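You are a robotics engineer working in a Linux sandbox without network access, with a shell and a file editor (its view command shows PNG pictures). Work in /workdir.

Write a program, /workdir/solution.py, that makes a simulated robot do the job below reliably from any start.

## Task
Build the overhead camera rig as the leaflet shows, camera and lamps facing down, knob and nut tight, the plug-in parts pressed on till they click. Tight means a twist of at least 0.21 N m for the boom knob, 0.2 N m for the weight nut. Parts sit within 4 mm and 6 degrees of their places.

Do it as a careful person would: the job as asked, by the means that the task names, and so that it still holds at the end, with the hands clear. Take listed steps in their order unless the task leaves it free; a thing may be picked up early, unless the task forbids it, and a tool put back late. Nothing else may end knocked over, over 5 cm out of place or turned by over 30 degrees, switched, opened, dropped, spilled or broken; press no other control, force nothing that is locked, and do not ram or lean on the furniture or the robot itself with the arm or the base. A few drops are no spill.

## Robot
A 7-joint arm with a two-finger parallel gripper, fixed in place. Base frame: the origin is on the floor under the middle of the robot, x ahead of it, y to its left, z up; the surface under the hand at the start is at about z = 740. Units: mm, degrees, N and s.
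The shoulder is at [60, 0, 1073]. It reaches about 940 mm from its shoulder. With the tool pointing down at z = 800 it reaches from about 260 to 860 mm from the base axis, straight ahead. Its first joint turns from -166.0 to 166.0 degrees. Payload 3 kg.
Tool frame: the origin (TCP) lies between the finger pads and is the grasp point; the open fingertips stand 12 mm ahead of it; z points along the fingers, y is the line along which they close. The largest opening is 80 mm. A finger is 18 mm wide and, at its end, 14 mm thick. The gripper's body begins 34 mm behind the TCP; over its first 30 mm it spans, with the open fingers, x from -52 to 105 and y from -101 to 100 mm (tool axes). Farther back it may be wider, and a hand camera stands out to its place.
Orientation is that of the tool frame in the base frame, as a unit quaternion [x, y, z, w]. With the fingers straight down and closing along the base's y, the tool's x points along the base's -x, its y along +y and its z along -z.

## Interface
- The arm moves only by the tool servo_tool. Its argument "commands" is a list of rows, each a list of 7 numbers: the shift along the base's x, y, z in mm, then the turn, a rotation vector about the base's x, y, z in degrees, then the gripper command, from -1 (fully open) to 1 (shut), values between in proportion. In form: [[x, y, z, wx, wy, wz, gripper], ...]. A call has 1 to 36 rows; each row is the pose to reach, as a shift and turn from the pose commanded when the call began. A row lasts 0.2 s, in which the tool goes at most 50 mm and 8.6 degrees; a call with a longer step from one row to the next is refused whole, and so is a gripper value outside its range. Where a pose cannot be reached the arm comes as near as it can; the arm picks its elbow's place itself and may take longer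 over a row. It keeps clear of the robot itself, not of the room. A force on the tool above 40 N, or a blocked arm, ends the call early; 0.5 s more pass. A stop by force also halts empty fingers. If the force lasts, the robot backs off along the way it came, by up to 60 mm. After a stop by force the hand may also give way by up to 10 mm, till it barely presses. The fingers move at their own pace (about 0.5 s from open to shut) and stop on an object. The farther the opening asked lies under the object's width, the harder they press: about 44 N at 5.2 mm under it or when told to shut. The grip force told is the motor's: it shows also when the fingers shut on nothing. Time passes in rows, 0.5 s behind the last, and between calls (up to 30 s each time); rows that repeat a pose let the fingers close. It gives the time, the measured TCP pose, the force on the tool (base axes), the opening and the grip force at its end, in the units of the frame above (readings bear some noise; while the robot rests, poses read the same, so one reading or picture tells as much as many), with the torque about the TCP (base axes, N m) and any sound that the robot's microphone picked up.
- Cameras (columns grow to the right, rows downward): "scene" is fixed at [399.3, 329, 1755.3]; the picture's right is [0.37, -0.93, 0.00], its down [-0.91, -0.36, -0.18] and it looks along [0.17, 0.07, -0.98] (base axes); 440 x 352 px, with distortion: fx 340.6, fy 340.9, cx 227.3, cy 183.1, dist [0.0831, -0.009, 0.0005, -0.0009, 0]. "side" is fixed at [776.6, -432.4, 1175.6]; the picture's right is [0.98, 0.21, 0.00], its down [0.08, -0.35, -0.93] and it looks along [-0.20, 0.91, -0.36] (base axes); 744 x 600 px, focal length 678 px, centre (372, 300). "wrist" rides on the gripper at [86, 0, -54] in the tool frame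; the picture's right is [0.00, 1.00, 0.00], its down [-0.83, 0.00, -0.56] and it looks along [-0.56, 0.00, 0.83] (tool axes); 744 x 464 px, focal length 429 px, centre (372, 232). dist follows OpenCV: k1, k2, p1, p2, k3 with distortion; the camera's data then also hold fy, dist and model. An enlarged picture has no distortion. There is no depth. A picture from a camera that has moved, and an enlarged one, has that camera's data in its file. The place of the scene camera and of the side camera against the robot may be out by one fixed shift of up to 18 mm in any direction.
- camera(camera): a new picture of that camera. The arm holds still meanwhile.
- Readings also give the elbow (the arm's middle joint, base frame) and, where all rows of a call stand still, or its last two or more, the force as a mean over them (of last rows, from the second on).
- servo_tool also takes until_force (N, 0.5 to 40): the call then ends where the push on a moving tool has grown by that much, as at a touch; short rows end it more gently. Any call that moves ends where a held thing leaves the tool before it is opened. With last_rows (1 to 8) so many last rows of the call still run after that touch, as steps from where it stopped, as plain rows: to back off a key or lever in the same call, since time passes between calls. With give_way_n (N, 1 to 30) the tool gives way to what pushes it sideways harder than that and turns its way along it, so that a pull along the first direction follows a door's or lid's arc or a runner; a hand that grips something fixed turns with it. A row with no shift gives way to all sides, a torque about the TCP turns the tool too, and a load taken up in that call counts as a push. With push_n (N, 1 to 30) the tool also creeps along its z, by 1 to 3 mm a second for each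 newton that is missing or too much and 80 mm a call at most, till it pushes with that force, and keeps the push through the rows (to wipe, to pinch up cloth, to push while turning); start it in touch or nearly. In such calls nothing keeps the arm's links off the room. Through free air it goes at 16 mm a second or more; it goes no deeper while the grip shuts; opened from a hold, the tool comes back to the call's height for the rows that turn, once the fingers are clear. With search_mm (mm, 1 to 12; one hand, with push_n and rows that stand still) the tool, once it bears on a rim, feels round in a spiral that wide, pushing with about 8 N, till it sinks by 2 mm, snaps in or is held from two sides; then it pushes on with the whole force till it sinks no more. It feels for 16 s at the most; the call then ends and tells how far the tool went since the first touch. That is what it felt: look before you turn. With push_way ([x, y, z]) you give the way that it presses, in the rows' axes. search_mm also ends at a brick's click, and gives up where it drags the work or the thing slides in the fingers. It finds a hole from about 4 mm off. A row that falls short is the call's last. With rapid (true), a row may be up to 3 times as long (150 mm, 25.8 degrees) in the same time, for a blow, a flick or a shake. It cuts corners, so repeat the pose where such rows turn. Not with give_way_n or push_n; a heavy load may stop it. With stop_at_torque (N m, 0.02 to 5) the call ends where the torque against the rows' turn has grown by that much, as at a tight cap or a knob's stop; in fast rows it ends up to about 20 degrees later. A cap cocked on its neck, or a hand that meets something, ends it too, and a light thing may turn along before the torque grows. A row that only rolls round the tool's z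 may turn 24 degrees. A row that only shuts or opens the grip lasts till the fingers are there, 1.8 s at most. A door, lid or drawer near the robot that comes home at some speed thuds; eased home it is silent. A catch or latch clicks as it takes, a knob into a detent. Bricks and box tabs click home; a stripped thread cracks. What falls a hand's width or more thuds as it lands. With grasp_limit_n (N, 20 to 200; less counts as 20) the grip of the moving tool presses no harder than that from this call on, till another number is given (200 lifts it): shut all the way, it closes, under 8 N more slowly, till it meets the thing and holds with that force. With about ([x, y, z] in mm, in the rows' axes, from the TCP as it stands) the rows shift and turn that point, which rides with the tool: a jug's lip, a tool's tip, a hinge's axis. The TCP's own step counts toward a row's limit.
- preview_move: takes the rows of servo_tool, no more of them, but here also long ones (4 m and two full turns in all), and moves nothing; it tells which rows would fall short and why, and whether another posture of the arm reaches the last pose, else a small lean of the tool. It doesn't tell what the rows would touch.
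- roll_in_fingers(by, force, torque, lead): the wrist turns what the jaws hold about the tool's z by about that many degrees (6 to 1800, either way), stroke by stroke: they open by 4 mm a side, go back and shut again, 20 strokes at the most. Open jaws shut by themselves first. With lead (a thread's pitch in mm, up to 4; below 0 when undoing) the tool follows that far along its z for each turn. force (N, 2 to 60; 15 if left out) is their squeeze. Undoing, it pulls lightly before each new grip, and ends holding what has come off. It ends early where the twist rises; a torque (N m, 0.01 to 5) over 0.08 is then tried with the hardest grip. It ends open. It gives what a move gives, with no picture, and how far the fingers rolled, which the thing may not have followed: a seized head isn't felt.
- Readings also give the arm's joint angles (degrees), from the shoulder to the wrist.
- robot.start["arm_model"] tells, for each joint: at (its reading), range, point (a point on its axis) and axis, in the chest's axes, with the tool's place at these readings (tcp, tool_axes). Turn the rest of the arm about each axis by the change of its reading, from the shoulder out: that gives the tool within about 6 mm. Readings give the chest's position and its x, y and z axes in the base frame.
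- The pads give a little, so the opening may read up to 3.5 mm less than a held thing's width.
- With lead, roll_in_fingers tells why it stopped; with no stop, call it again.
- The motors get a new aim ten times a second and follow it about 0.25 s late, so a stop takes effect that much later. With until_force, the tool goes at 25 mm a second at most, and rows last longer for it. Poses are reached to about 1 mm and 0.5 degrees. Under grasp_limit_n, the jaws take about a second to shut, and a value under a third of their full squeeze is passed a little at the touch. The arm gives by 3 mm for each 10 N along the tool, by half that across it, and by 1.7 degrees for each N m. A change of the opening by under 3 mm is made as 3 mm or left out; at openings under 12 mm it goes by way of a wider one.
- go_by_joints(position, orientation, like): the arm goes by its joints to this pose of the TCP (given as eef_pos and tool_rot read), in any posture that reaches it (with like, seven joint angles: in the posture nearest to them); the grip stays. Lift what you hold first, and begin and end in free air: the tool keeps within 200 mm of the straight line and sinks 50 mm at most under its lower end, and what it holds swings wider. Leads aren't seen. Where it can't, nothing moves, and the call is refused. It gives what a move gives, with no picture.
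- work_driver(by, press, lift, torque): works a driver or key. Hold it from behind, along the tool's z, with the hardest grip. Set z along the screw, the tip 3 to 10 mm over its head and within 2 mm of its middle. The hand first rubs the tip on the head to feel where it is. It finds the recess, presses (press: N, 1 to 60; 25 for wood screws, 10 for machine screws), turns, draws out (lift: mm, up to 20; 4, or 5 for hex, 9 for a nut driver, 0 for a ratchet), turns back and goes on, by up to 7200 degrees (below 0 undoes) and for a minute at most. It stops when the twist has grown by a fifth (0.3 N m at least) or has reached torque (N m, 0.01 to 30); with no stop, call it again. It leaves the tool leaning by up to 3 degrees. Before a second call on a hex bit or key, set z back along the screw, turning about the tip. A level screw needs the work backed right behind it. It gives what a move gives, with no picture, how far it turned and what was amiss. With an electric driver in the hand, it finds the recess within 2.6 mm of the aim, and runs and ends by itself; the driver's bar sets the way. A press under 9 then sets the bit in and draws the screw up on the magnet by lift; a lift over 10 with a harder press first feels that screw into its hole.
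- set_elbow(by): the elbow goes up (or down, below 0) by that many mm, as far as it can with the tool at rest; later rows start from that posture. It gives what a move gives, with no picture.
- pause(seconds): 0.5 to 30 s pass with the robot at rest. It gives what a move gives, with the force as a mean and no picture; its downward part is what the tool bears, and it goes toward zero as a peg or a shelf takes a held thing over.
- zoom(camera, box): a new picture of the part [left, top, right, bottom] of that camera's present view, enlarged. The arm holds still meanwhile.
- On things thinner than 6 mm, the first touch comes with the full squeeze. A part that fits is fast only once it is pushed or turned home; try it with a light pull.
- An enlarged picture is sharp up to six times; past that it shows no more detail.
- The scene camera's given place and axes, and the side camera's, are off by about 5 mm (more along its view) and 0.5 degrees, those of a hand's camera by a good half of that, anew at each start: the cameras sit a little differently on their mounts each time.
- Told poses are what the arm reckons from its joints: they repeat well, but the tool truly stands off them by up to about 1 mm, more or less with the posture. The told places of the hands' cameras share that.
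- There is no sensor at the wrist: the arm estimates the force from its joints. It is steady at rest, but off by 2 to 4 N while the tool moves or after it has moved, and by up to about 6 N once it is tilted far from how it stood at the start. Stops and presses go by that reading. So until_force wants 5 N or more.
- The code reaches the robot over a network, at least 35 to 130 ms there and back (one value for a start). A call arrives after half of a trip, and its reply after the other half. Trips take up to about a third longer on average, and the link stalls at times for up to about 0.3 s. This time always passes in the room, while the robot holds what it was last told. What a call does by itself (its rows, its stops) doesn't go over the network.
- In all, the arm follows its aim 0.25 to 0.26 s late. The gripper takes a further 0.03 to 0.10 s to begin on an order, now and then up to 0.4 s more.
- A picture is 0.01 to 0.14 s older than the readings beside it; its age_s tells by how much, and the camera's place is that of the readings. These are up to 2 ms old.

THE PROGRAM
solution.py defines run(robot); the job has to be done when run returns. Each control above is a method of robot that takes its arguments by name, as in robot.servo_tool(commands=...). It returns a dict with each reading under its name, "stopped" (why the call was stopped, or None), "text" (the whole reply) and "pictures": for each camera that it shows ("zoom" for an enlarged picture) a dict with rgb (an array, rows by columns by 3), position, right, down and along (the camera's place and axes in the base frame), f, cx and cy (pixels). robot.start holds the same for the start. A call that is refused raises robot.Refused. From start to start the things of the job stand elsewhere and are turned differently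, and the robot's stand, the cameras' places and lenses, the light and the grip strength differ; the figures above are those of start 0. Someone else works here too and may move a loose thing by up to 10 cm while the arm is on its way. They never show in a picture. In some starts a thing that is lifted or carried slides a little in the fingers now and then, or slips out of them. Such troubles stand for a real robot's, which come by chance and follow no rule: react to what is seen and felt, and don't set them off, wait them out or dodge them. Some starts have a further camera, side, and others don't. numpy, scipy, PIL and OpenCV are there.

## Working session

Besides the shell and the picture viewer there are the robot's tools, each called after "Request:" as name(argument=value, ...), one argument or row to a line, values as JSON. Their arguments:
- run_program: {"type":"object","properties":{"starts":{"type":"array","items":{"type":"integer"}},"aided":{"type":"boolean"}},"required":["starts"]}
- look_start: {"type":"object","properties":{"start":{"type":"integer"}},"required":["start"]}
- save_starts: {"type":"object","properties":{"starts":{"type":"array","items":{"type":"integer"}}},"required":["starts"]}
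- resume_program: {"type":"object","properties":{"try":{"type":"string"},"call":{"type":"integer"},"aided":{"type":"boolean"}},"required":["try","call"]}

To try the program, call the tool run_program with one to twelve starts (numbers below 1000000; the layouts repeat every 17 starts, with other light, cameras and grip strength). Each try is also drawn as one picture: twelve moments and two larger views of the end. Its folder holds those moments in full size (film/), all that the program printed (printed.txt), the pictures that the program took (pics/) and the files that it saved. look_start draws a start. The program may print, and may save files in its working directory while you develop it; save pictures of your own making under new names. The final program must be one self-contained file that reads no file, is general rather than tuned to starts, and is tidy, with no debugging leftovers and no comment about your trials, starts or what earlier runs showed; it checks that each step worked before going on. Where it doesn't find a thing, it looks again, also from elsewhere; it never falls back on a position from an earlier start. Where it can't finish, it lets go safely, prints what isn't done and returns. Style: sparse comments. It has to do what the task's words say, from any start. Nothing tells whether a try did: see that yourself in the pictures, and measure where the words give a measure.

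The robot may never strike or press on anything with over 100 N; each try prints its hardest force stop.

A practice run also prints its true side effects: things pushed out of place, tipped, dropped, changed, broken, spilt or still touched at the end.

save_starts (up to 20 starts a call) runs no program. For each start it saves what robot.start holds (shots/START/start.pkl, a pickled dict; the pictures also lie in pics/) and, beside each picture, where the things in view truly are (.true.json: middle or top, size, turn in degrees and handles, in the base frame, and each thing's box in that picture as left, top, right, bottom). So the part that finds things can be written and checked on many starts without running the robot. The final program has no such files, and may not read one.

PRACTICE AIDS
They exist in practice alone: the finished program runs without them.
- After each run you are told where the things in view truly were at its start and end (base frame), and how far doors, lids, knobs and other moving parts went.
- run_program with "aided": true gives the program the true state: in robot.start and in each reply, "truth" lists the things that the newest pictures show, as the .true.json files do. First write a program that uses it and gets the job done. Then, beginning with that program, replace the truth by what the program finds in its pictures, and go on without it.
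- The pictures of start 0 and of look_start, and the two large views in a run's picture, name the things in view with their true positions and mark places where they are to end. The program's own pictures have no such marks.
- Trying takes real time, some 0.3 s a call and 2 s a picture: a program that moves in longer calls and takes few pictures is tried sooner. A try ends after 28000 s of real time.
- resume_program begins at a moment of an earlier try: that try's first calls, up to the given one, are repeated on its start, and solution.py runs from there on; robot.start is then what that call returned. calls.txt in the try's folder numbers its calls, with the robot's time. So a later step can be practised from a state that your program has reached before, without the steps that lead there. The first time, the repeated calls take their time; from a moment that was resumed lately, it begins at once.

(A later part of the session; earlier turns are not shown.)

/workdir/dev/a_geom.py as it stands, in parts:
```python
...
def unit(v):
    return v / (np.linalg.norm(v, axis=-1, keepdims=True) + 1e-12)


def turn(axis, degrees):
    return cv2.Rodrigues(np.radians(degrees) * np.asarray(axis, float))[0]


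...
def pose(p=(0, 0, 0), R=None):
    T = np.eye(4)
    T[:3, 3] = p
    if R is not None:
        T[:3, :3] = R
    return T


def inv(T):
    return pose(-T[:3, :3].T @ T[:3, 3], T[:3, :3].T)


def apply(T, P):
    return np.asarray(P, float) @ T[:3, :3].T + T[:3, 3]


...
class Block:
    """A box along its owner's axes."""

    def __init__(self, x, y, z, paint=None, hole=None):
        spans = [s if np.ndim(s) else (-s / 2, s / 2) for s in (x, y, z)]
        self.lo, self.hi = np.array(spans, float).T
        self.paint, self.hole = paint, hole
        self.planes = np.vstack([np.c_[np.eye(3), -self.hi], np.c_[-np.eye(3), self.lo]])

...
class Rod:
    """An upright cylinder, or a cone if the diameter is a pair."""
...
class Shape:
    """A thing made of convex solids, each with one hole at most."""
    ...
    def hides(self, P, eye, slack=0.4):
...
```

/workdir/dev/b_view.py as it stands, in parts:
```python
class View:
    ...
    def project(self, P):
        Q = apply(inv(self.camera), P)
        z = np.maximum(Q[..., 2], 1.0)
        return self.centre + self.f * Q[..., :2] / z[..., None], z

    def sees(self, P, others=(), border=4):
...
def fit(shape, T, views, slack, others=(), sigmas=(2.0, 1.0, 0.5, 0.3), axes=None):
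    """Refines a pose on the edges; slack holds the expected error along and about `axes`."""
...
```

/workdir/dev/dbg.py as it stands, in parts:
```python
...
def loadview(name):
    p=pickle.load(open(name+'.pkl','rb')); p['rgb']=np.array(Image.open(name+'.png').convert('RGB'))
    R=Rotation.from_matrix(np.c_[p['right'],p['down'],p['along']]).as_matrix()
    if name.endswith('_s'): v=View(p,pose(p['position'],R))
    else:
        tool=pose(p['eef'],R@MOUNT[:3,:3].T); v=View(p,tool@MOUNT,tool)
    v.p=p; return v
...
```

View /tmp/m.png

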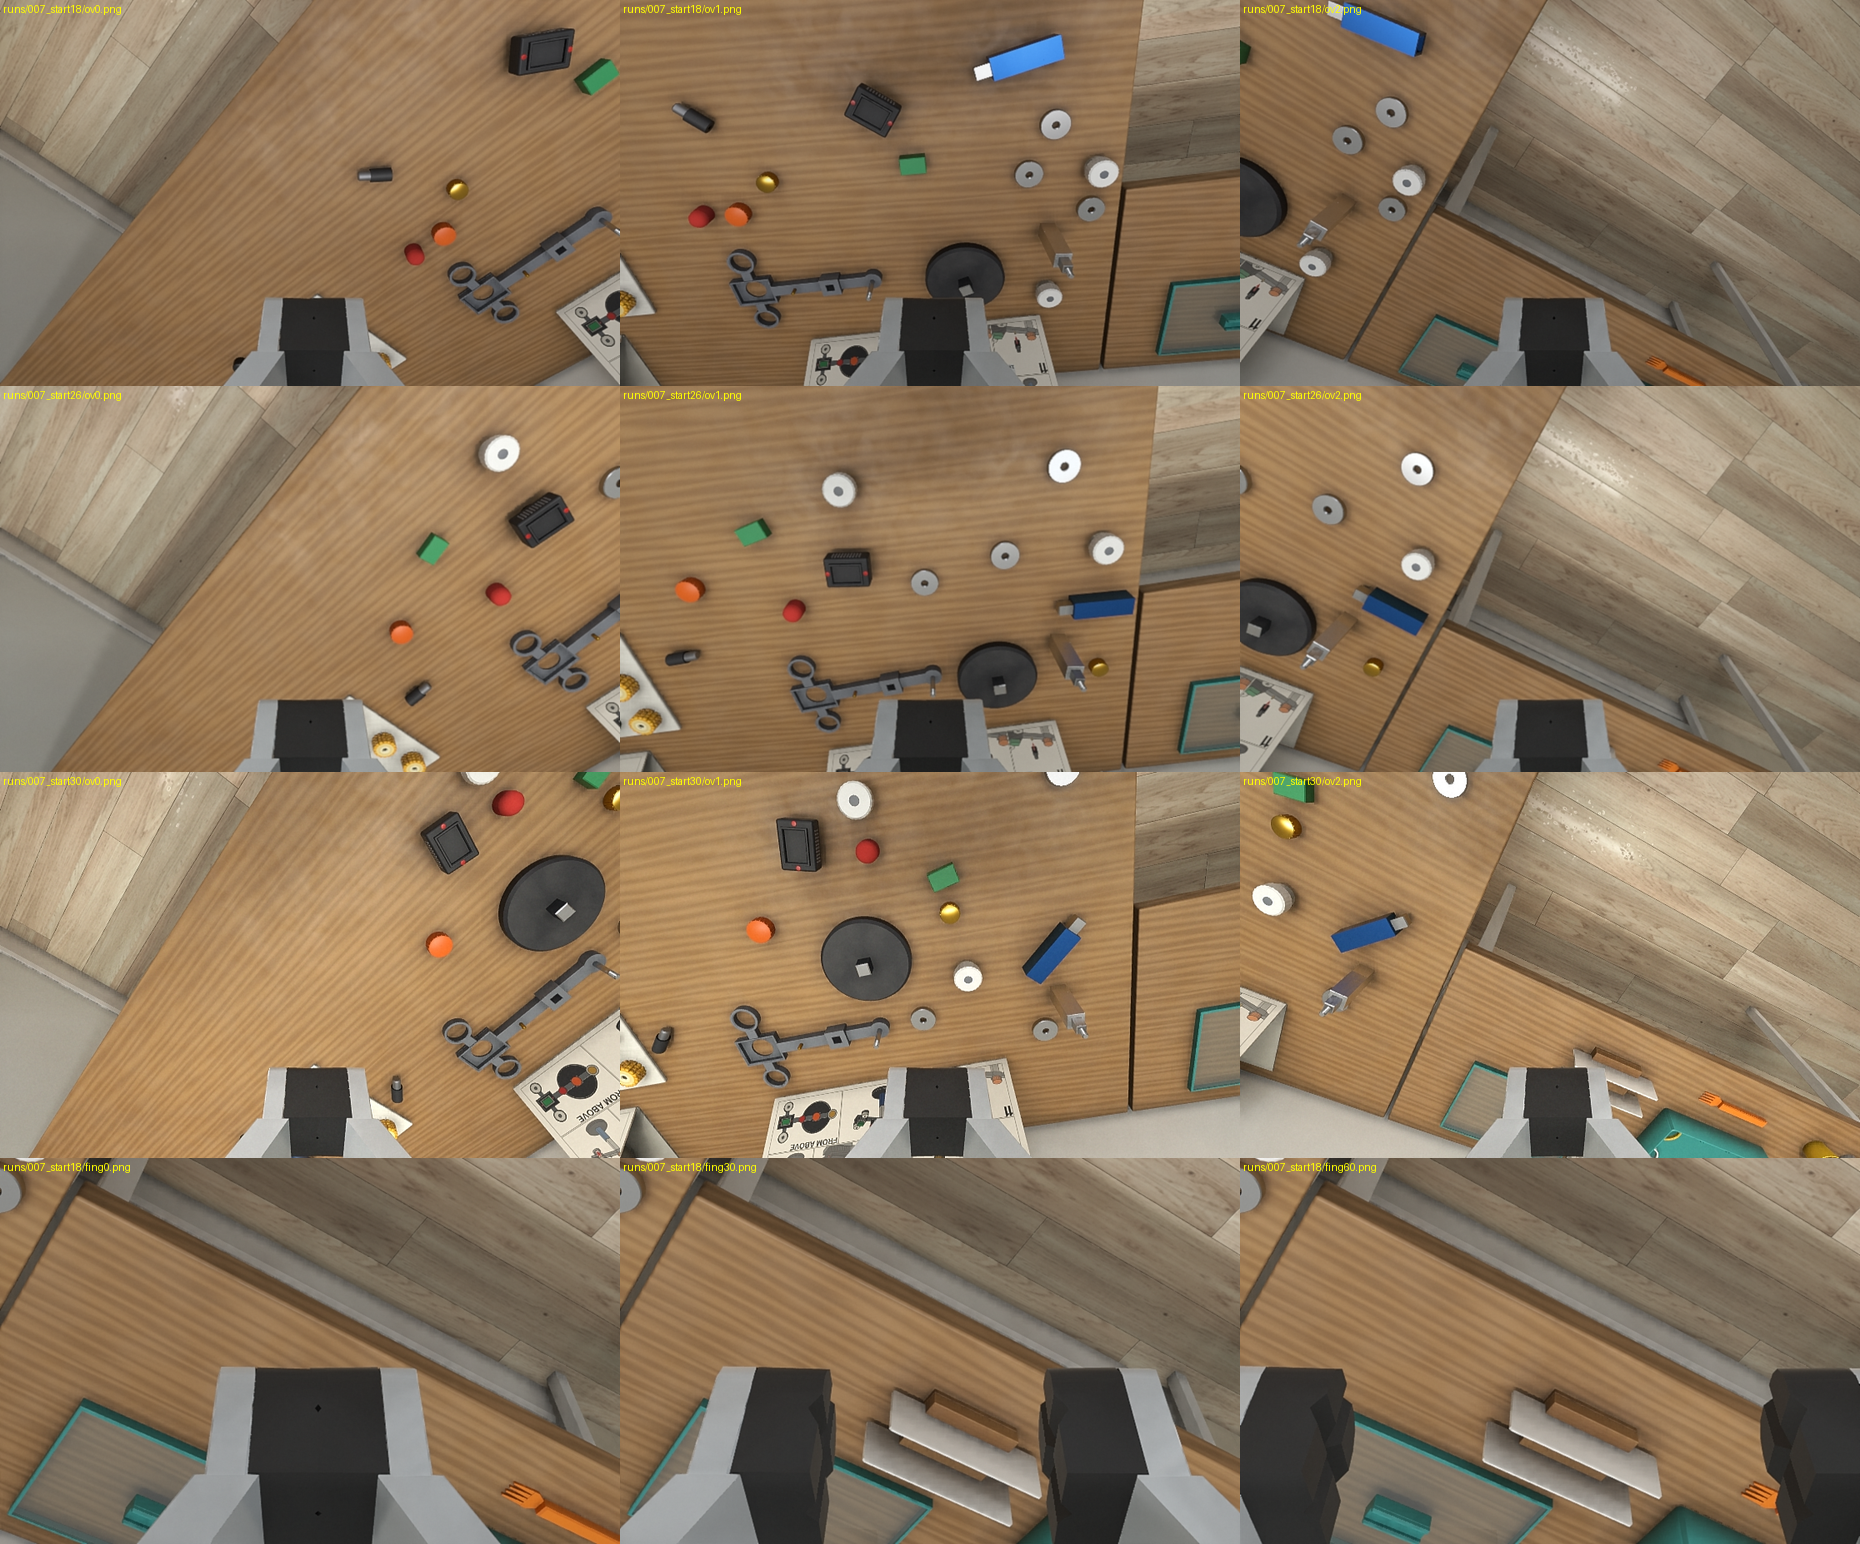

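```bash
cd /workdir
cat > dev/c_parts.py <<'E'


def standing(low=0.0, R=None):
    return pose((0, 0, low), R)


def lying(radius):
    return pose((0, 0, radius), turn(Y, 90))


def capsized(height):
    return pose((0, 0, height), turn(X, 180))


class Kind:
    """A sort of part: its shape, its symmetry about z (0: round), how it can rest and be held."""

    def __init__(self, name, shape, symmetry, paint, rests, holds=()):
        self.name, self.shape, self.symmetry, self.paint = name, shape, symmetry, paint
        self.rests, self.holds = rests, holds


def boom_shape():
    solids = [
        Rod(30, (0, 13.6), "grey", at=(-70, 0)),
        Rod(7.8, (13.6, 55), at=(-70, 0)),
        Block((-59, -16), 19.8, (0, 13.6), "grey"),
        Block(32, 32, (0, 19.6), "grey", Block(13.5, 13.5, (-0.01, 19.61))),
        Block((16, 101), 19.8, (0, 13.6), "grey"),
        Rod(5.5, (13.6, 24.2), at=(62, 0)),
        Block((101, 169), 51.4, (0, 3.8), "grey", Rod(35, (-0.01, 3.81), at=(135, 0))),
        Block((101, 169), 51.4, (3.8, 10.8), "grey", Block((104.7, 165.3), 44.6, (3.79, 10.81))),
        Block((101, 169), 51.4, (10.8, 13.5), "grey", Block((103.4, 166.6), 47.2, (10.79, 13.51)), plain=True),
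    ]
    for side in (-1, 1):
        at = (135, 62 * side)
        solids.append(Rod(42.7, (0, 11.5), "grey", Rod(33.2, (-0.01, 11.51), at=at), at=at))
        solids.append(Block((127, 143), sorted((25.7 * side, 42 * side)), (0, 11), "grey"))
    return Shape(*solids, step=2.5)


BASE = Kind("base", Shape(
    Rod(130, (0, 15.7), "black"), Rod((130, 122.2), (15.7, 20), "black", rims=(1,)),
    Block(18, 18, (20, 40.6), "steel"), step=2.5), 4, "black", [standing()])
THICK = Kind("thick pole", Shape(
    Block(27, 27, (0, 85), "blue", Block(18.6, 18.6, (-0.01, 23))), Block(15.2, 15.2, (85, 104), "steel")),
    4, "blue", [lying(13.5), standing()])
THIN = Kind("thin pole", Shape(
    Block(23, 23, (0, 79.7), "steel", Block(15.8, 15.8, (-0.01, 21))), Block(13, 13, (79.7, 98.3), "steel"),
    Rod(8, (98.3, 111.8), "steel")), 4, "steel", [standing(), lying(11.5)])
BOOM = Kind("boom", boom_shape(), 1, "grey", [standing()])
KNOB = Kind("boom knob", Shape(Rod(33, (0, 17), "orange"), step=1.5), 0, "orange", [standing(), lying(16.5)])
WEIGHT = Kind("counterweight", Shape(
    Rod(39.8, (0, 8.8), "steel", Rod(9.3, (-0.01, 8.81))),
    Rod((39.8, 38.4), (8.8, 10), "steel", Rod((9.3, 11.4), (8.79, 10.01), rims=(1,)), rims=(1,)), step=1.5),
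    0, "steel", [standing()])
NUT = Kind("weight nut", Shape(Rod(27, (0, 15.9), "brass"), step=1.5), 0, "brass", [standing(), lying(13.5)])
CAMERA = Kind("camera", Shape(
    Rod(31, (0, 13), "black"), Block(58, 41.2, (13, 37.3), "black"),
    Block(41.9, 29.6, (37.3, 42), "black", Block(36.7, 24.6, (38, 42.01)))), 2, "black", [standing()])
BATTERY = Kind("battery", Shape(Block(36, 24, (0, 17.6), "green"), step=1.5), 2, "green", [standing()])
LAMP = Kind("lamp", Shape(
    Rod(31.6, (0, 13.7), "white"), Rod(40.2, (13.7, 27.7), "white"),
    Rod((40.2, 36.2), (27.7, 30), "white", rims=(1,)), Rod(12, (30, 30.2), rims=(1,)), step=1.5),
    0, "white", [standing()])
MICROPHONE = Kind("microphone", Shape(
    Rod(19.7, (0, 30), "black"), Rod(14, (30, 45.5), "steel"), Rod((14, 10), (45.5, 47.6), "steel", rims=(1,)),
    step=1.5), 0, "black", [lying(9.9), standing()])
WINDSHIELD = Kind("windshield", Shape(
    Rod(28, (0, 17.5), "red"), Rod((28, 25.2), (17.5, 24.4), "red", rims=()),
    Rod((25.2, 13.2), (24.4, 30), "red", rims=()), step=1.5), 0, "red", [standing()])
E
python3 - <<'E'
s=open('/workdir/dev/a_geom.py').read()
s=s.replace('''    def __init__(self, x, y, z, paint=None, hole=None):
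        spans''','''    def __init__(self, x, y, z, paint=None, hole=None):
        spans''')
open('/workdir/dev/a_geom.py','w').write(s)
s=open('/workdir/dev/c_parts.py').read()
s=s.replace('''        Block((101, 169), 51.4, (3.8, 10.8), "grey", Block((104.7, 165.3), 44.6, (3.79, 10.81))),
        Block((101, 169), 51.4, (10.8, 13.5), "grey", Block((103.4, 166.6), 47.2, (10.79, 13.51)), plain=True),
''','''        Block((101, 169), 51.4, (3.8, 13.5), "grey", Block((104.7, 165.3), 44.6, (3.79, 10.8))),
''')
open('/workdir/dev/c_parts.py','w').write(s)
E
cat >> dev/dbg.py <<'E'
import glob
def kinds(): return {'rig base':BASE,'boom arm':BOOM,'counterweight':WEIGHT,'small camera':CAMERA,'puck lamp':LAMP,'thick pole':THICK,'thin pole':THIN,'boom knob':KNOB,'weight nut':NUT,'camera battery':BATTERY,'plug-in microphone':MICROPHONE,'foam windshield':WINDSHIELD}
def truepose(t):
    R=turn(Z,t['yaw'])@turn(Y,t['tilt']); off=np.array([42 if t['name']=='boom arm' else 0,0,t['size'][2]/2])
    return pose(np.array(t['centre'])-R@off,R)
E
cat > dev/t5.py <<'E'
for f in('a_geom','b_view','c_parts','dbg'): exec(open(f'dev/{f}.py').read())
st={};seen=set()
for d in sorted(glob.glob('runs/007_*')):
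    for k in range(3):
        v=loadview(f'{d}/ov{k}'); L=np.log(cv2.GaussianBlur(v.rgb,(0,0),.8).astype(float)+8)
        C=np.dstack([L[...,0]-L[...,1],L[...,2]-L[...,1],L[...,1]])
        m=(C[...,0]-C[...,1]>.5); wood=np.median(C[m],0)
        if k==1: print(d,wood,np.percentile(C[m],[2,98],axis=0).T.ravel())
        for t in v.p['truth']:
            if t['name'] not in kinds():
                if 'leaf' in t['name'] and d not in seen: print(t); seen.add(d)
                continue
            K=kinds()[t['name']]; T,s,n=fit(K.shape,truepose(t),[v],[4,4,.01,.01,.01,1],sigmas=(3,2,1))
            if s<.4: continue
            S=K.shape.skin; P=apply(T,S[:,:3]); N=S[:,3:]@T[:3,:3].T
            ok=(np.sum(N*unit(v.eye-P),1)>.35)&~K.shape.hides(S[:,:3],apply(inv(T),v.eye))&v.sees(P)
            uv=np.round(v.project(P)[0]).astype(int)
            for i in np.flatnonzero(ok):
                if uv[i,1]<350: st.setdefault((K.name,K.shape.paints[i],'up' if N[i,2]>.5 else 'side'),[]).append(C[uv[i,1],uv[i,0]]-[0,0,wood[2]])
for k,c in sorted(st.items(),key=str): print(k,len(c),*np.percentile(c,[10,50,90],axis=0).T)
E
python3 dev/t5.py
```

```text
runs/007_start18 [ 0.24 -0.33  4.71] [ 0.21  0.28 -0.39 -0.28  4.3   4.87]
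runs/007_start19 [ 0.21 -0.35  4.86] [ 0.19  0.27 -0.42 -0.3   4.38  5.02]
runs/007_start22 [ 0.25 -0.33  4.84] [ 0.22  0.3  -0.41 -0.27  4.44  5.02]
runs/007_start24 [ 0.37 -0.38  4.88] [ 0.31  0.43 -0.46 -0.25  4.39  5.02]
runs/007_start25 [ 0.21 -0.33  4.85] [ 0.19  0.28 -0.43 -0.3   4.36  5.04]
runs/007_start26 [ 0.24 -0.34  4.8 ] [ 0.21  0.28 -0.41 -0.29  4.41  4.95]
runs/007_start29 [ 0.24 -0.31  4.7 ] [ 0.21  0.28 -0.38 -0.27  4.32  4.84]
runs/007_start30 [ 0.24 -0.36  4.92] [ 0.21  0.28 -0.43 -0.3   4.51  5.06]
runs/007_start31 [ 0.27 -0.38  4.66] [ 0.23  0.31 -0.45 -0.29  4.28  4.81]
runs/007_start33 [ 0.25 -0.32  4.83] [ 0.22  0.29 -0.39 -0.27  4.47  4.97]
('base', np.str_('black'), 'side') 1628 [0.08 0.19 0.3 ] [-0.29 -0.17 -0.03] [-1.47 -1.28 -0.81]
('base', np.str_('black'), 'up') 11749 [-0.03  0.01  0.15] [-0.05  0.    0.03] [-0.75 -0.55 -0.43]
('base', np.str_('steel'), 'side') 300 [-0.06  0.    0.15] [-0.02  0.03  0.09] [-1.45 -1.32 -0.46]
('base', np.str_('steel'), 'up') 225 [-0.03  0.01  0.04] [-0.06 -0.02  0.01] [0.09 0.22 0.36]
('battery', np.str_('green'), 'side') 545 [-0.68 -0.45  0.01] [-0.59 -0.51 -0.42] [-0.68 -0.52 -0.24]
('battery', np.str_('green'), 'up') 1037 [-0.83 -0.64 -0.48] [-0.46 -0.41 -0.34] [0.11 0.22 0.29]
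('boom knob', np.str_('orange'), 'side') 432 [0.53 0.77 0.84] [-1.02 -0.81 -0.51] [-0.97 -0.81 -0.51]
('boom knob', np.str_('orange'), 'up') 832 [0.57 0.68 0.74] [-0.83 -0.67 -0.39] [-0.16 -0.08  0.07]
('boom', 'grey', 'side') 4007 [0.   0.07 0.19] [-0.19 -0.04  0.03] [-0.89 -0.7  -0.47]
('boom', 'grey', 'up') 7452 [-0.04  0.    0.17] [-0.17  0.01  0.06] [-0.33 -0.1   0.  ]
('boom', None, 'side') 268 [-0.    0.13  0.29] [-0.52 -0.14  0.01] [-0.64 -0.43 -0.1 ]
('boom', None, 'up') 61 [0.04 0.26 0.31] [-0.76 -0.57 -0.07] [-0.38 -0.19  0.12]
('camera', np.str_('black'), 'side') 1065 [0.03 0.13 0.27] [-0.23 -0.11  0.  ] [-1.39 -1.2  -0.8 ]
('camera', np.str_('black'), 'up') 1334 [-0.02  0.03  0.27] [-0.07 -0.01  0.03] [-0.87 -0.69 -0.55]
('counterweight', np.str_('steel'), 'side') 589 [0.12 0.23 0.32] [-0.41 -0.3  -0.13] [-0.58 -0.45 -0.29]
('counterweight', np.str_('steel'), 'up') 3836 [-0.02  0.01  0.13] [-0.09 -0.02  0.01] [0.   0.24 0.68]
('lamp', 'white', 'side') 1396 [0.05 0.09 0.21] [-0.17 -0.1  -0.05] [-0.29 -0.02  0.16]
('lamp', 'white', 'up') 3268 [-0.03  0.01  0.07] [-0.07 -0.02  0.  ] [0.29 0.62 0.67]
('lamp', None, 'side') 76 [-0.03  0.    0.06] [-0.05 -0.01  0.01] [0.26 0.42 0.52]
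('lamp', None, 'up') 350 [-0.04 -0.01  0.12] [-0.03  0.01  0.04] [0.01 0.09 0.23]
('microphone', np.str_('black'), 'side') 192 [0.05 0.13 0.23] [-0.28 -0.11 -0.02] [-1.24 -1.08 -0.69]
('microphone', np.str_('black'), 'up') 499 [-0.02  0.03  0.17] [-0.12 -0.02  0.02] [-0.89 -0.69 -0.44]
('microphone', np.str_('steel'), 'side') 96 [0.05 0.13 0.23] [-0.26 -0.14 -0.04] [-0.62 -0.45 -0.29]
('microphone', np.str_('steel'), 'up') 210 [-0.01  0.04  0.16] [-0.14 -0.03  0.03] [-0.29 -0.1   0.23]
('thick pole', np.str_('blue'), 'side') 1184 [-0.41 -0.07  0.2 ] [-0.2   0.05  0.31] [-1.27 -1.07 -0.29]
('thick pole', np.str_('blue'), 'up') 2200 [-0.74 -0.67 -0.43] [0.41 0.48 0.52] [-0.61 -0.5   0.17]
('thick pole', np.str_('steel'), 'side') 199 [0.13 0.26 0.4 ] [-0.43 -0.37 -0.16] [-0.7  -0.47 -0.23]
('thick pole', np.str_('steel'), 'up') 264 [-0.02  0.01  0.13] [-0.07 -0.02  0.01] [-0.03  0.21  0.73]
('thin pole', np.str_('steel'), 'side') 3191 [0.1  0.24 0.29] [-0.39 -0.32 -0.08] [-0.37 -0.21 -0.1 ]
('thin pole', np.str_('steel'), 'up') 412 [0.01 0.03 0.14] [-0.09 -0.04 -0.01] [-0.12  0.13  0.32]
('weight nut', np.str_('brass'), 'side') 381 [0.26 0.43 0.51] [-1.55 -1.07 -0.39] [-0.84 -0.65 -0.14]
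('weight nut', np.str_('brass'), 'up') 631 [0.09 0.26 0.38] [-1.11 -0.96 -0.58] [-0.28 -0.1   0.6 ]
('windshield', np.str_('red'), 'side') 663 [0.35 1.07 1.15] [-0.31 -0.15 -0.1 ] [-1.3  -1.04 -0.42]
('windshield', np.str_('red'), 'up') 555 [0.82 1.09 1.18] [-0.23 -0.12 -0.08] [-0.84 -0.66 -0.53]
```

```bash
cd /workdir; ls; ls dev; wc -l dev/*.py; cat dev/a_geom.py
```

```text
dev
mont.py
pics
runs
shots
solution.py
start0
a_geom.py
b_view.py
c_parts.py
dbg.py
dims.py
e1.py
e2.py
e3.py
par.pkl
par2.pkl
t1.py
t2.py
t3.py
t4.py
t5.py
t_ik.py
x0.py
  187 dev/a_geom.py
   96 dev/b_view.py
   70 dev/c_parts.py
   31 dev/dbg.py
   46 dev/dims.py
   16 dev/e1.py
   30 dev/e2.py
   20 dev/e3.py
   15 dev/t1.py
   19 dev/t2.py
   75 dev/t3.py
   19 dev/t4.py
   20 dev/t5.py
   27 dev/t_ik.py
   35 dev/x0.py
  706 total
import itertools

import cv2
import numpy as np
from scipy.spatial.transform import Rotation

X, Y, Z = np.eye(3)


def unit(v):
    return v / (np.linalg.norm(v, axis=-1, keepdims=True) + 1e-12)


def turn(axis, degrees):
    return cv2.Rodrigues(np.radians(degrees) * np.asarray(axis, float))[0]


def rotvec(R):
    return np.degrees(cv2.Rodrigues(np.ascontiguousarray(R[:3, :3]))[0].ravel())


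def pose(p=(0, 0, 0), R=None):
    T = np.eye(4)
    T[:3, 3] = p
    if R is not None:
        T[:3, :3] = R
    return T


def inv(T):
    return pose(-T[:3, :3].T @ T[:3, 3], T[:3, :3].T)


def apply(T, P):
    return np.asarray(P, float) @ T[:3, :3].T + T[:3, 3]


def shifted(T, d):
    return pose(T[:3, 3] + d, T[:3, :3])


def nudged(T, d, about):
    """T shifted by d[:3] and turned by the rotation vector d[3:] about a point."""
    R = turn(d[3:], 1)
    return pose(about + d[:3] + R @ (T[:3, 3] - about), R @ T[:3, :3])


def gap(A, B):
    """Distance and angle between two poses."""
    return np.linalg.norm(A[:3, 3] - B[:3, 3]), np.linalg.norm(rotvec(A[:3, :3] @ B[:3, :3].T))


def between(A, B, s):
    R = turn(rotvec(B[:3, :3] @ A[:3, :3].T), s) @ A[:3, :3]
    return pose(A[:3, 3] + s * (B[:3, 3] - A[:3, 3]), R)


def spread(length, step, least=1):
    n = max(least, int(round(length / step)))
    return (np.arange(n) + 0.5) / n


class Block:
    """A box along its owner's axes."""

    def __init__(self, x, y, z, paint=None, hole=None):
        spans = [s if np.ndim(s) else (-s / 2, s / 2) for s in (x, y, z)]
        self.lo, self.hi = np.array(spans, float).T
        self.paint, self.hole = paint, hole
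        self.planes = np.vstack([np.c_[np.eye(3), -self.hi], np.c_[-np.eye(3), self.lo]])

    def creases(self, step):
        size, out = self.hi - self.lo, []
        for a, i, j in itertools.product(range(3), (0, 1), (0, 1)):
            if size[a] > 3:
                u = np.roll([[s, i, j] for s in spread(size[a], step, 2)], a, axis=1)
                out.append(np.c_[self.lo + u * size, np.tile(np.eye(3)[a], (len(u), 1))])
        return np.vstack(out)

    def outline(self, eye, step):
        return np.zeros((0, 6))

    def skin(self, step):
        size, out = self.hi - self.lo, []
        for a, side in itertools.product(range(3), (0, 1)):
            grid = itertools.product([side], spread(size[(a + 1) % 3], step), spread(size[(a + 2) % 3], step))
            u = np.roll(list(grid), a, axis=1)
            out.append(np.c_[self.lo + u * size, np.tile(np.eye(3)[a] * (2 * side - 1), (len(u), 1))])
        return np.vstack(out)


class Rod:
    """An upright cylinder, or a cone if the diameter is a pair."""

    def __init__(self, diameter, z, paint=None, hole=None, at=(0, 0), rims=(0, 1)):
        self.r, self.z = np.broadcast_to(diameter, 2) / 2, np.array(z, float)
        self.at, self.paint, self.hole, self.rims = np.array([*at, 0.0]), paint, hole, rims
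        self.slope = (self.r[1] - self.r[0]) / (z[1] - z[0])
        n = self.spokes(np.arange(32) / 32) - self.slope * Z
        side = np.c_[n, -(n @ (self.at + z[0] * Z)) - self.r[0] * 0.997] / np.hypot(1, self.slope)
        self.planes = np.vstack([side, [0, 0, 1, -z[1]], [0, 0, -1, z[0]]])

    @staticmethod
    def spokes(turns):
        a = 2 * np.pi * np.asarray(turns)
        return np.c_[np.cos(a), np.sin(a), 0 * a]

    def creases(self, step):
        out = [np.zeros((0, 6))]
        for i in self.rims:
            d = self.spokes(spread(2 * np.pi * self.r[i], step, 12))
            out.append(np.c_[self.at + self.z[i] * Z + self.r[i] * d, np.cross(Z, d)])
        return np.vstack(out)

    def outline(self, eye, step):
        e, out = eye - self.at, [np.zeros((0, 6))]
        c = (self.r[0] + self.slope * (e[2] - self.z[0])) / max(np.hypot(e[0], e[1]), 1e-6)
        for sign in (-1, 1) if abs(c) < 0.98 else ():
            d = self.spokes([(np.arctan2(e[1], e[0]) + sign * np.arccos(c)) / (2 * np.pi)])
            a, b = self.at + np.outer(self.z, Z) + self.r[:, None] * d
            s = spread(np.linalg.norm(b - a), step)[:, None]
            out.append(np.c_[a + s * (b - a), np.tile(unit(b - a), (len(s), 1))])
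        return np.vstack(out)

    def skin(self, step):
        out = []
        for s in spread(np.hypot(np.ptp(self.z), np.ptp(self.r)), step):
            r, z = np.interp(s, (0, 1), self.r), np.interp(s, (0, 1), self.z)
            d = self.spokes(spread(2 * np.pi * r, step, 6))
            out.append(np.c_[self.at + z * Z + r * d, unit(d - self.slope * Z)])
        for i in (0, 1):
            for r in spread(self.r[i], step) * self.r[i]:
                d = self.spokes(spread(2 * np.pi * r, step, 3))
                out.append(np.c_[self.at + self.z[i] * Z + r * d, np.tile((2 * i - 1) * Z, (len(d), 1))])
        return np.vstack(out)


def depth_in(solid, P):
    return -(P @ solid.planes[:, :3].T + solid.planes[:, 3]).max(axis=1)


def crossing(planes, P, D):
    """The stretch of each ray P + t D that lies within a convex solid."""
    height, rate = P @ planes[:, :3].T + planes[:, 3], D @ planes[:, :3].T
    rate = np.where(np.abs(rate) < 1e-9, 1e-9, rate)
    t = -height / rate
    return np.where(rate < 0, t, 0).max(axis=1).clip(0), np.where(rate > 0, t, 1e6).min(axis=1)


class Shape:
    """A thing made of convex solids, each with one hole at most."""

    def __init__(self, *solids, step=2.0):
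        self.solids, self.step = solids, step
        holes = [s.hole for s in solids if s.hole]
        self.creases = np.vstack([s.creases(step) for s in (*solids, *holes)])
        skins, self.paints = [], []
        for s in solids:
            skin = s.skin(max(4.0, 1.5 * step))
            keep = depth_in(s.hole, skin[:, :3]) < -0.5 if s.hole else np.ones(len(skin), bool)
            skins.append(skin[keep])
            self.paints += [s.paint] * keep.sum()
        self.skin, self.paints = np.vstack(skins), np.array(self.paints)
        self.cloud = np.vstack([self.creases[::2, :3], self.skin[::2, :3]])
        lo, hi = self.cloud.min(axis=0), self.cloud.max(axis=0)
        self.middle, self.size = (lo + hi) / 2, hi - lo
        self.radius = np.linalg.norm(self.cloud - self.middle, axis=1).max()

    def hides(self, P, eye, slack=0.4):
        D, far = unit(eye - P), np.linalg.norm(eye - P, axis=1)
        hidden = np.zeros(len(P), bool)
        for s in self.solids:
            a, b = crossing(s.planes, P, D)
            b = np.minimum(b, far)
            through = b - a
            if s.hole:
                c, d = crossing(s.hole.planes, P, D)
                through -= (np.minimum(b, d) - np.maximum(a, c)).clip(0)
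            hidden |= through > slack
        return hidden

    def edges(self, eye):
        E = np.vstack([self.creases] + [s.outline(eye, self.step) for s in self.solids])
        return E[~self.hides(E[:, :3], eye)]

    def depth(self, P):
        return np.max([depth_in(s, P) for s in self.solids], axis=0)
```

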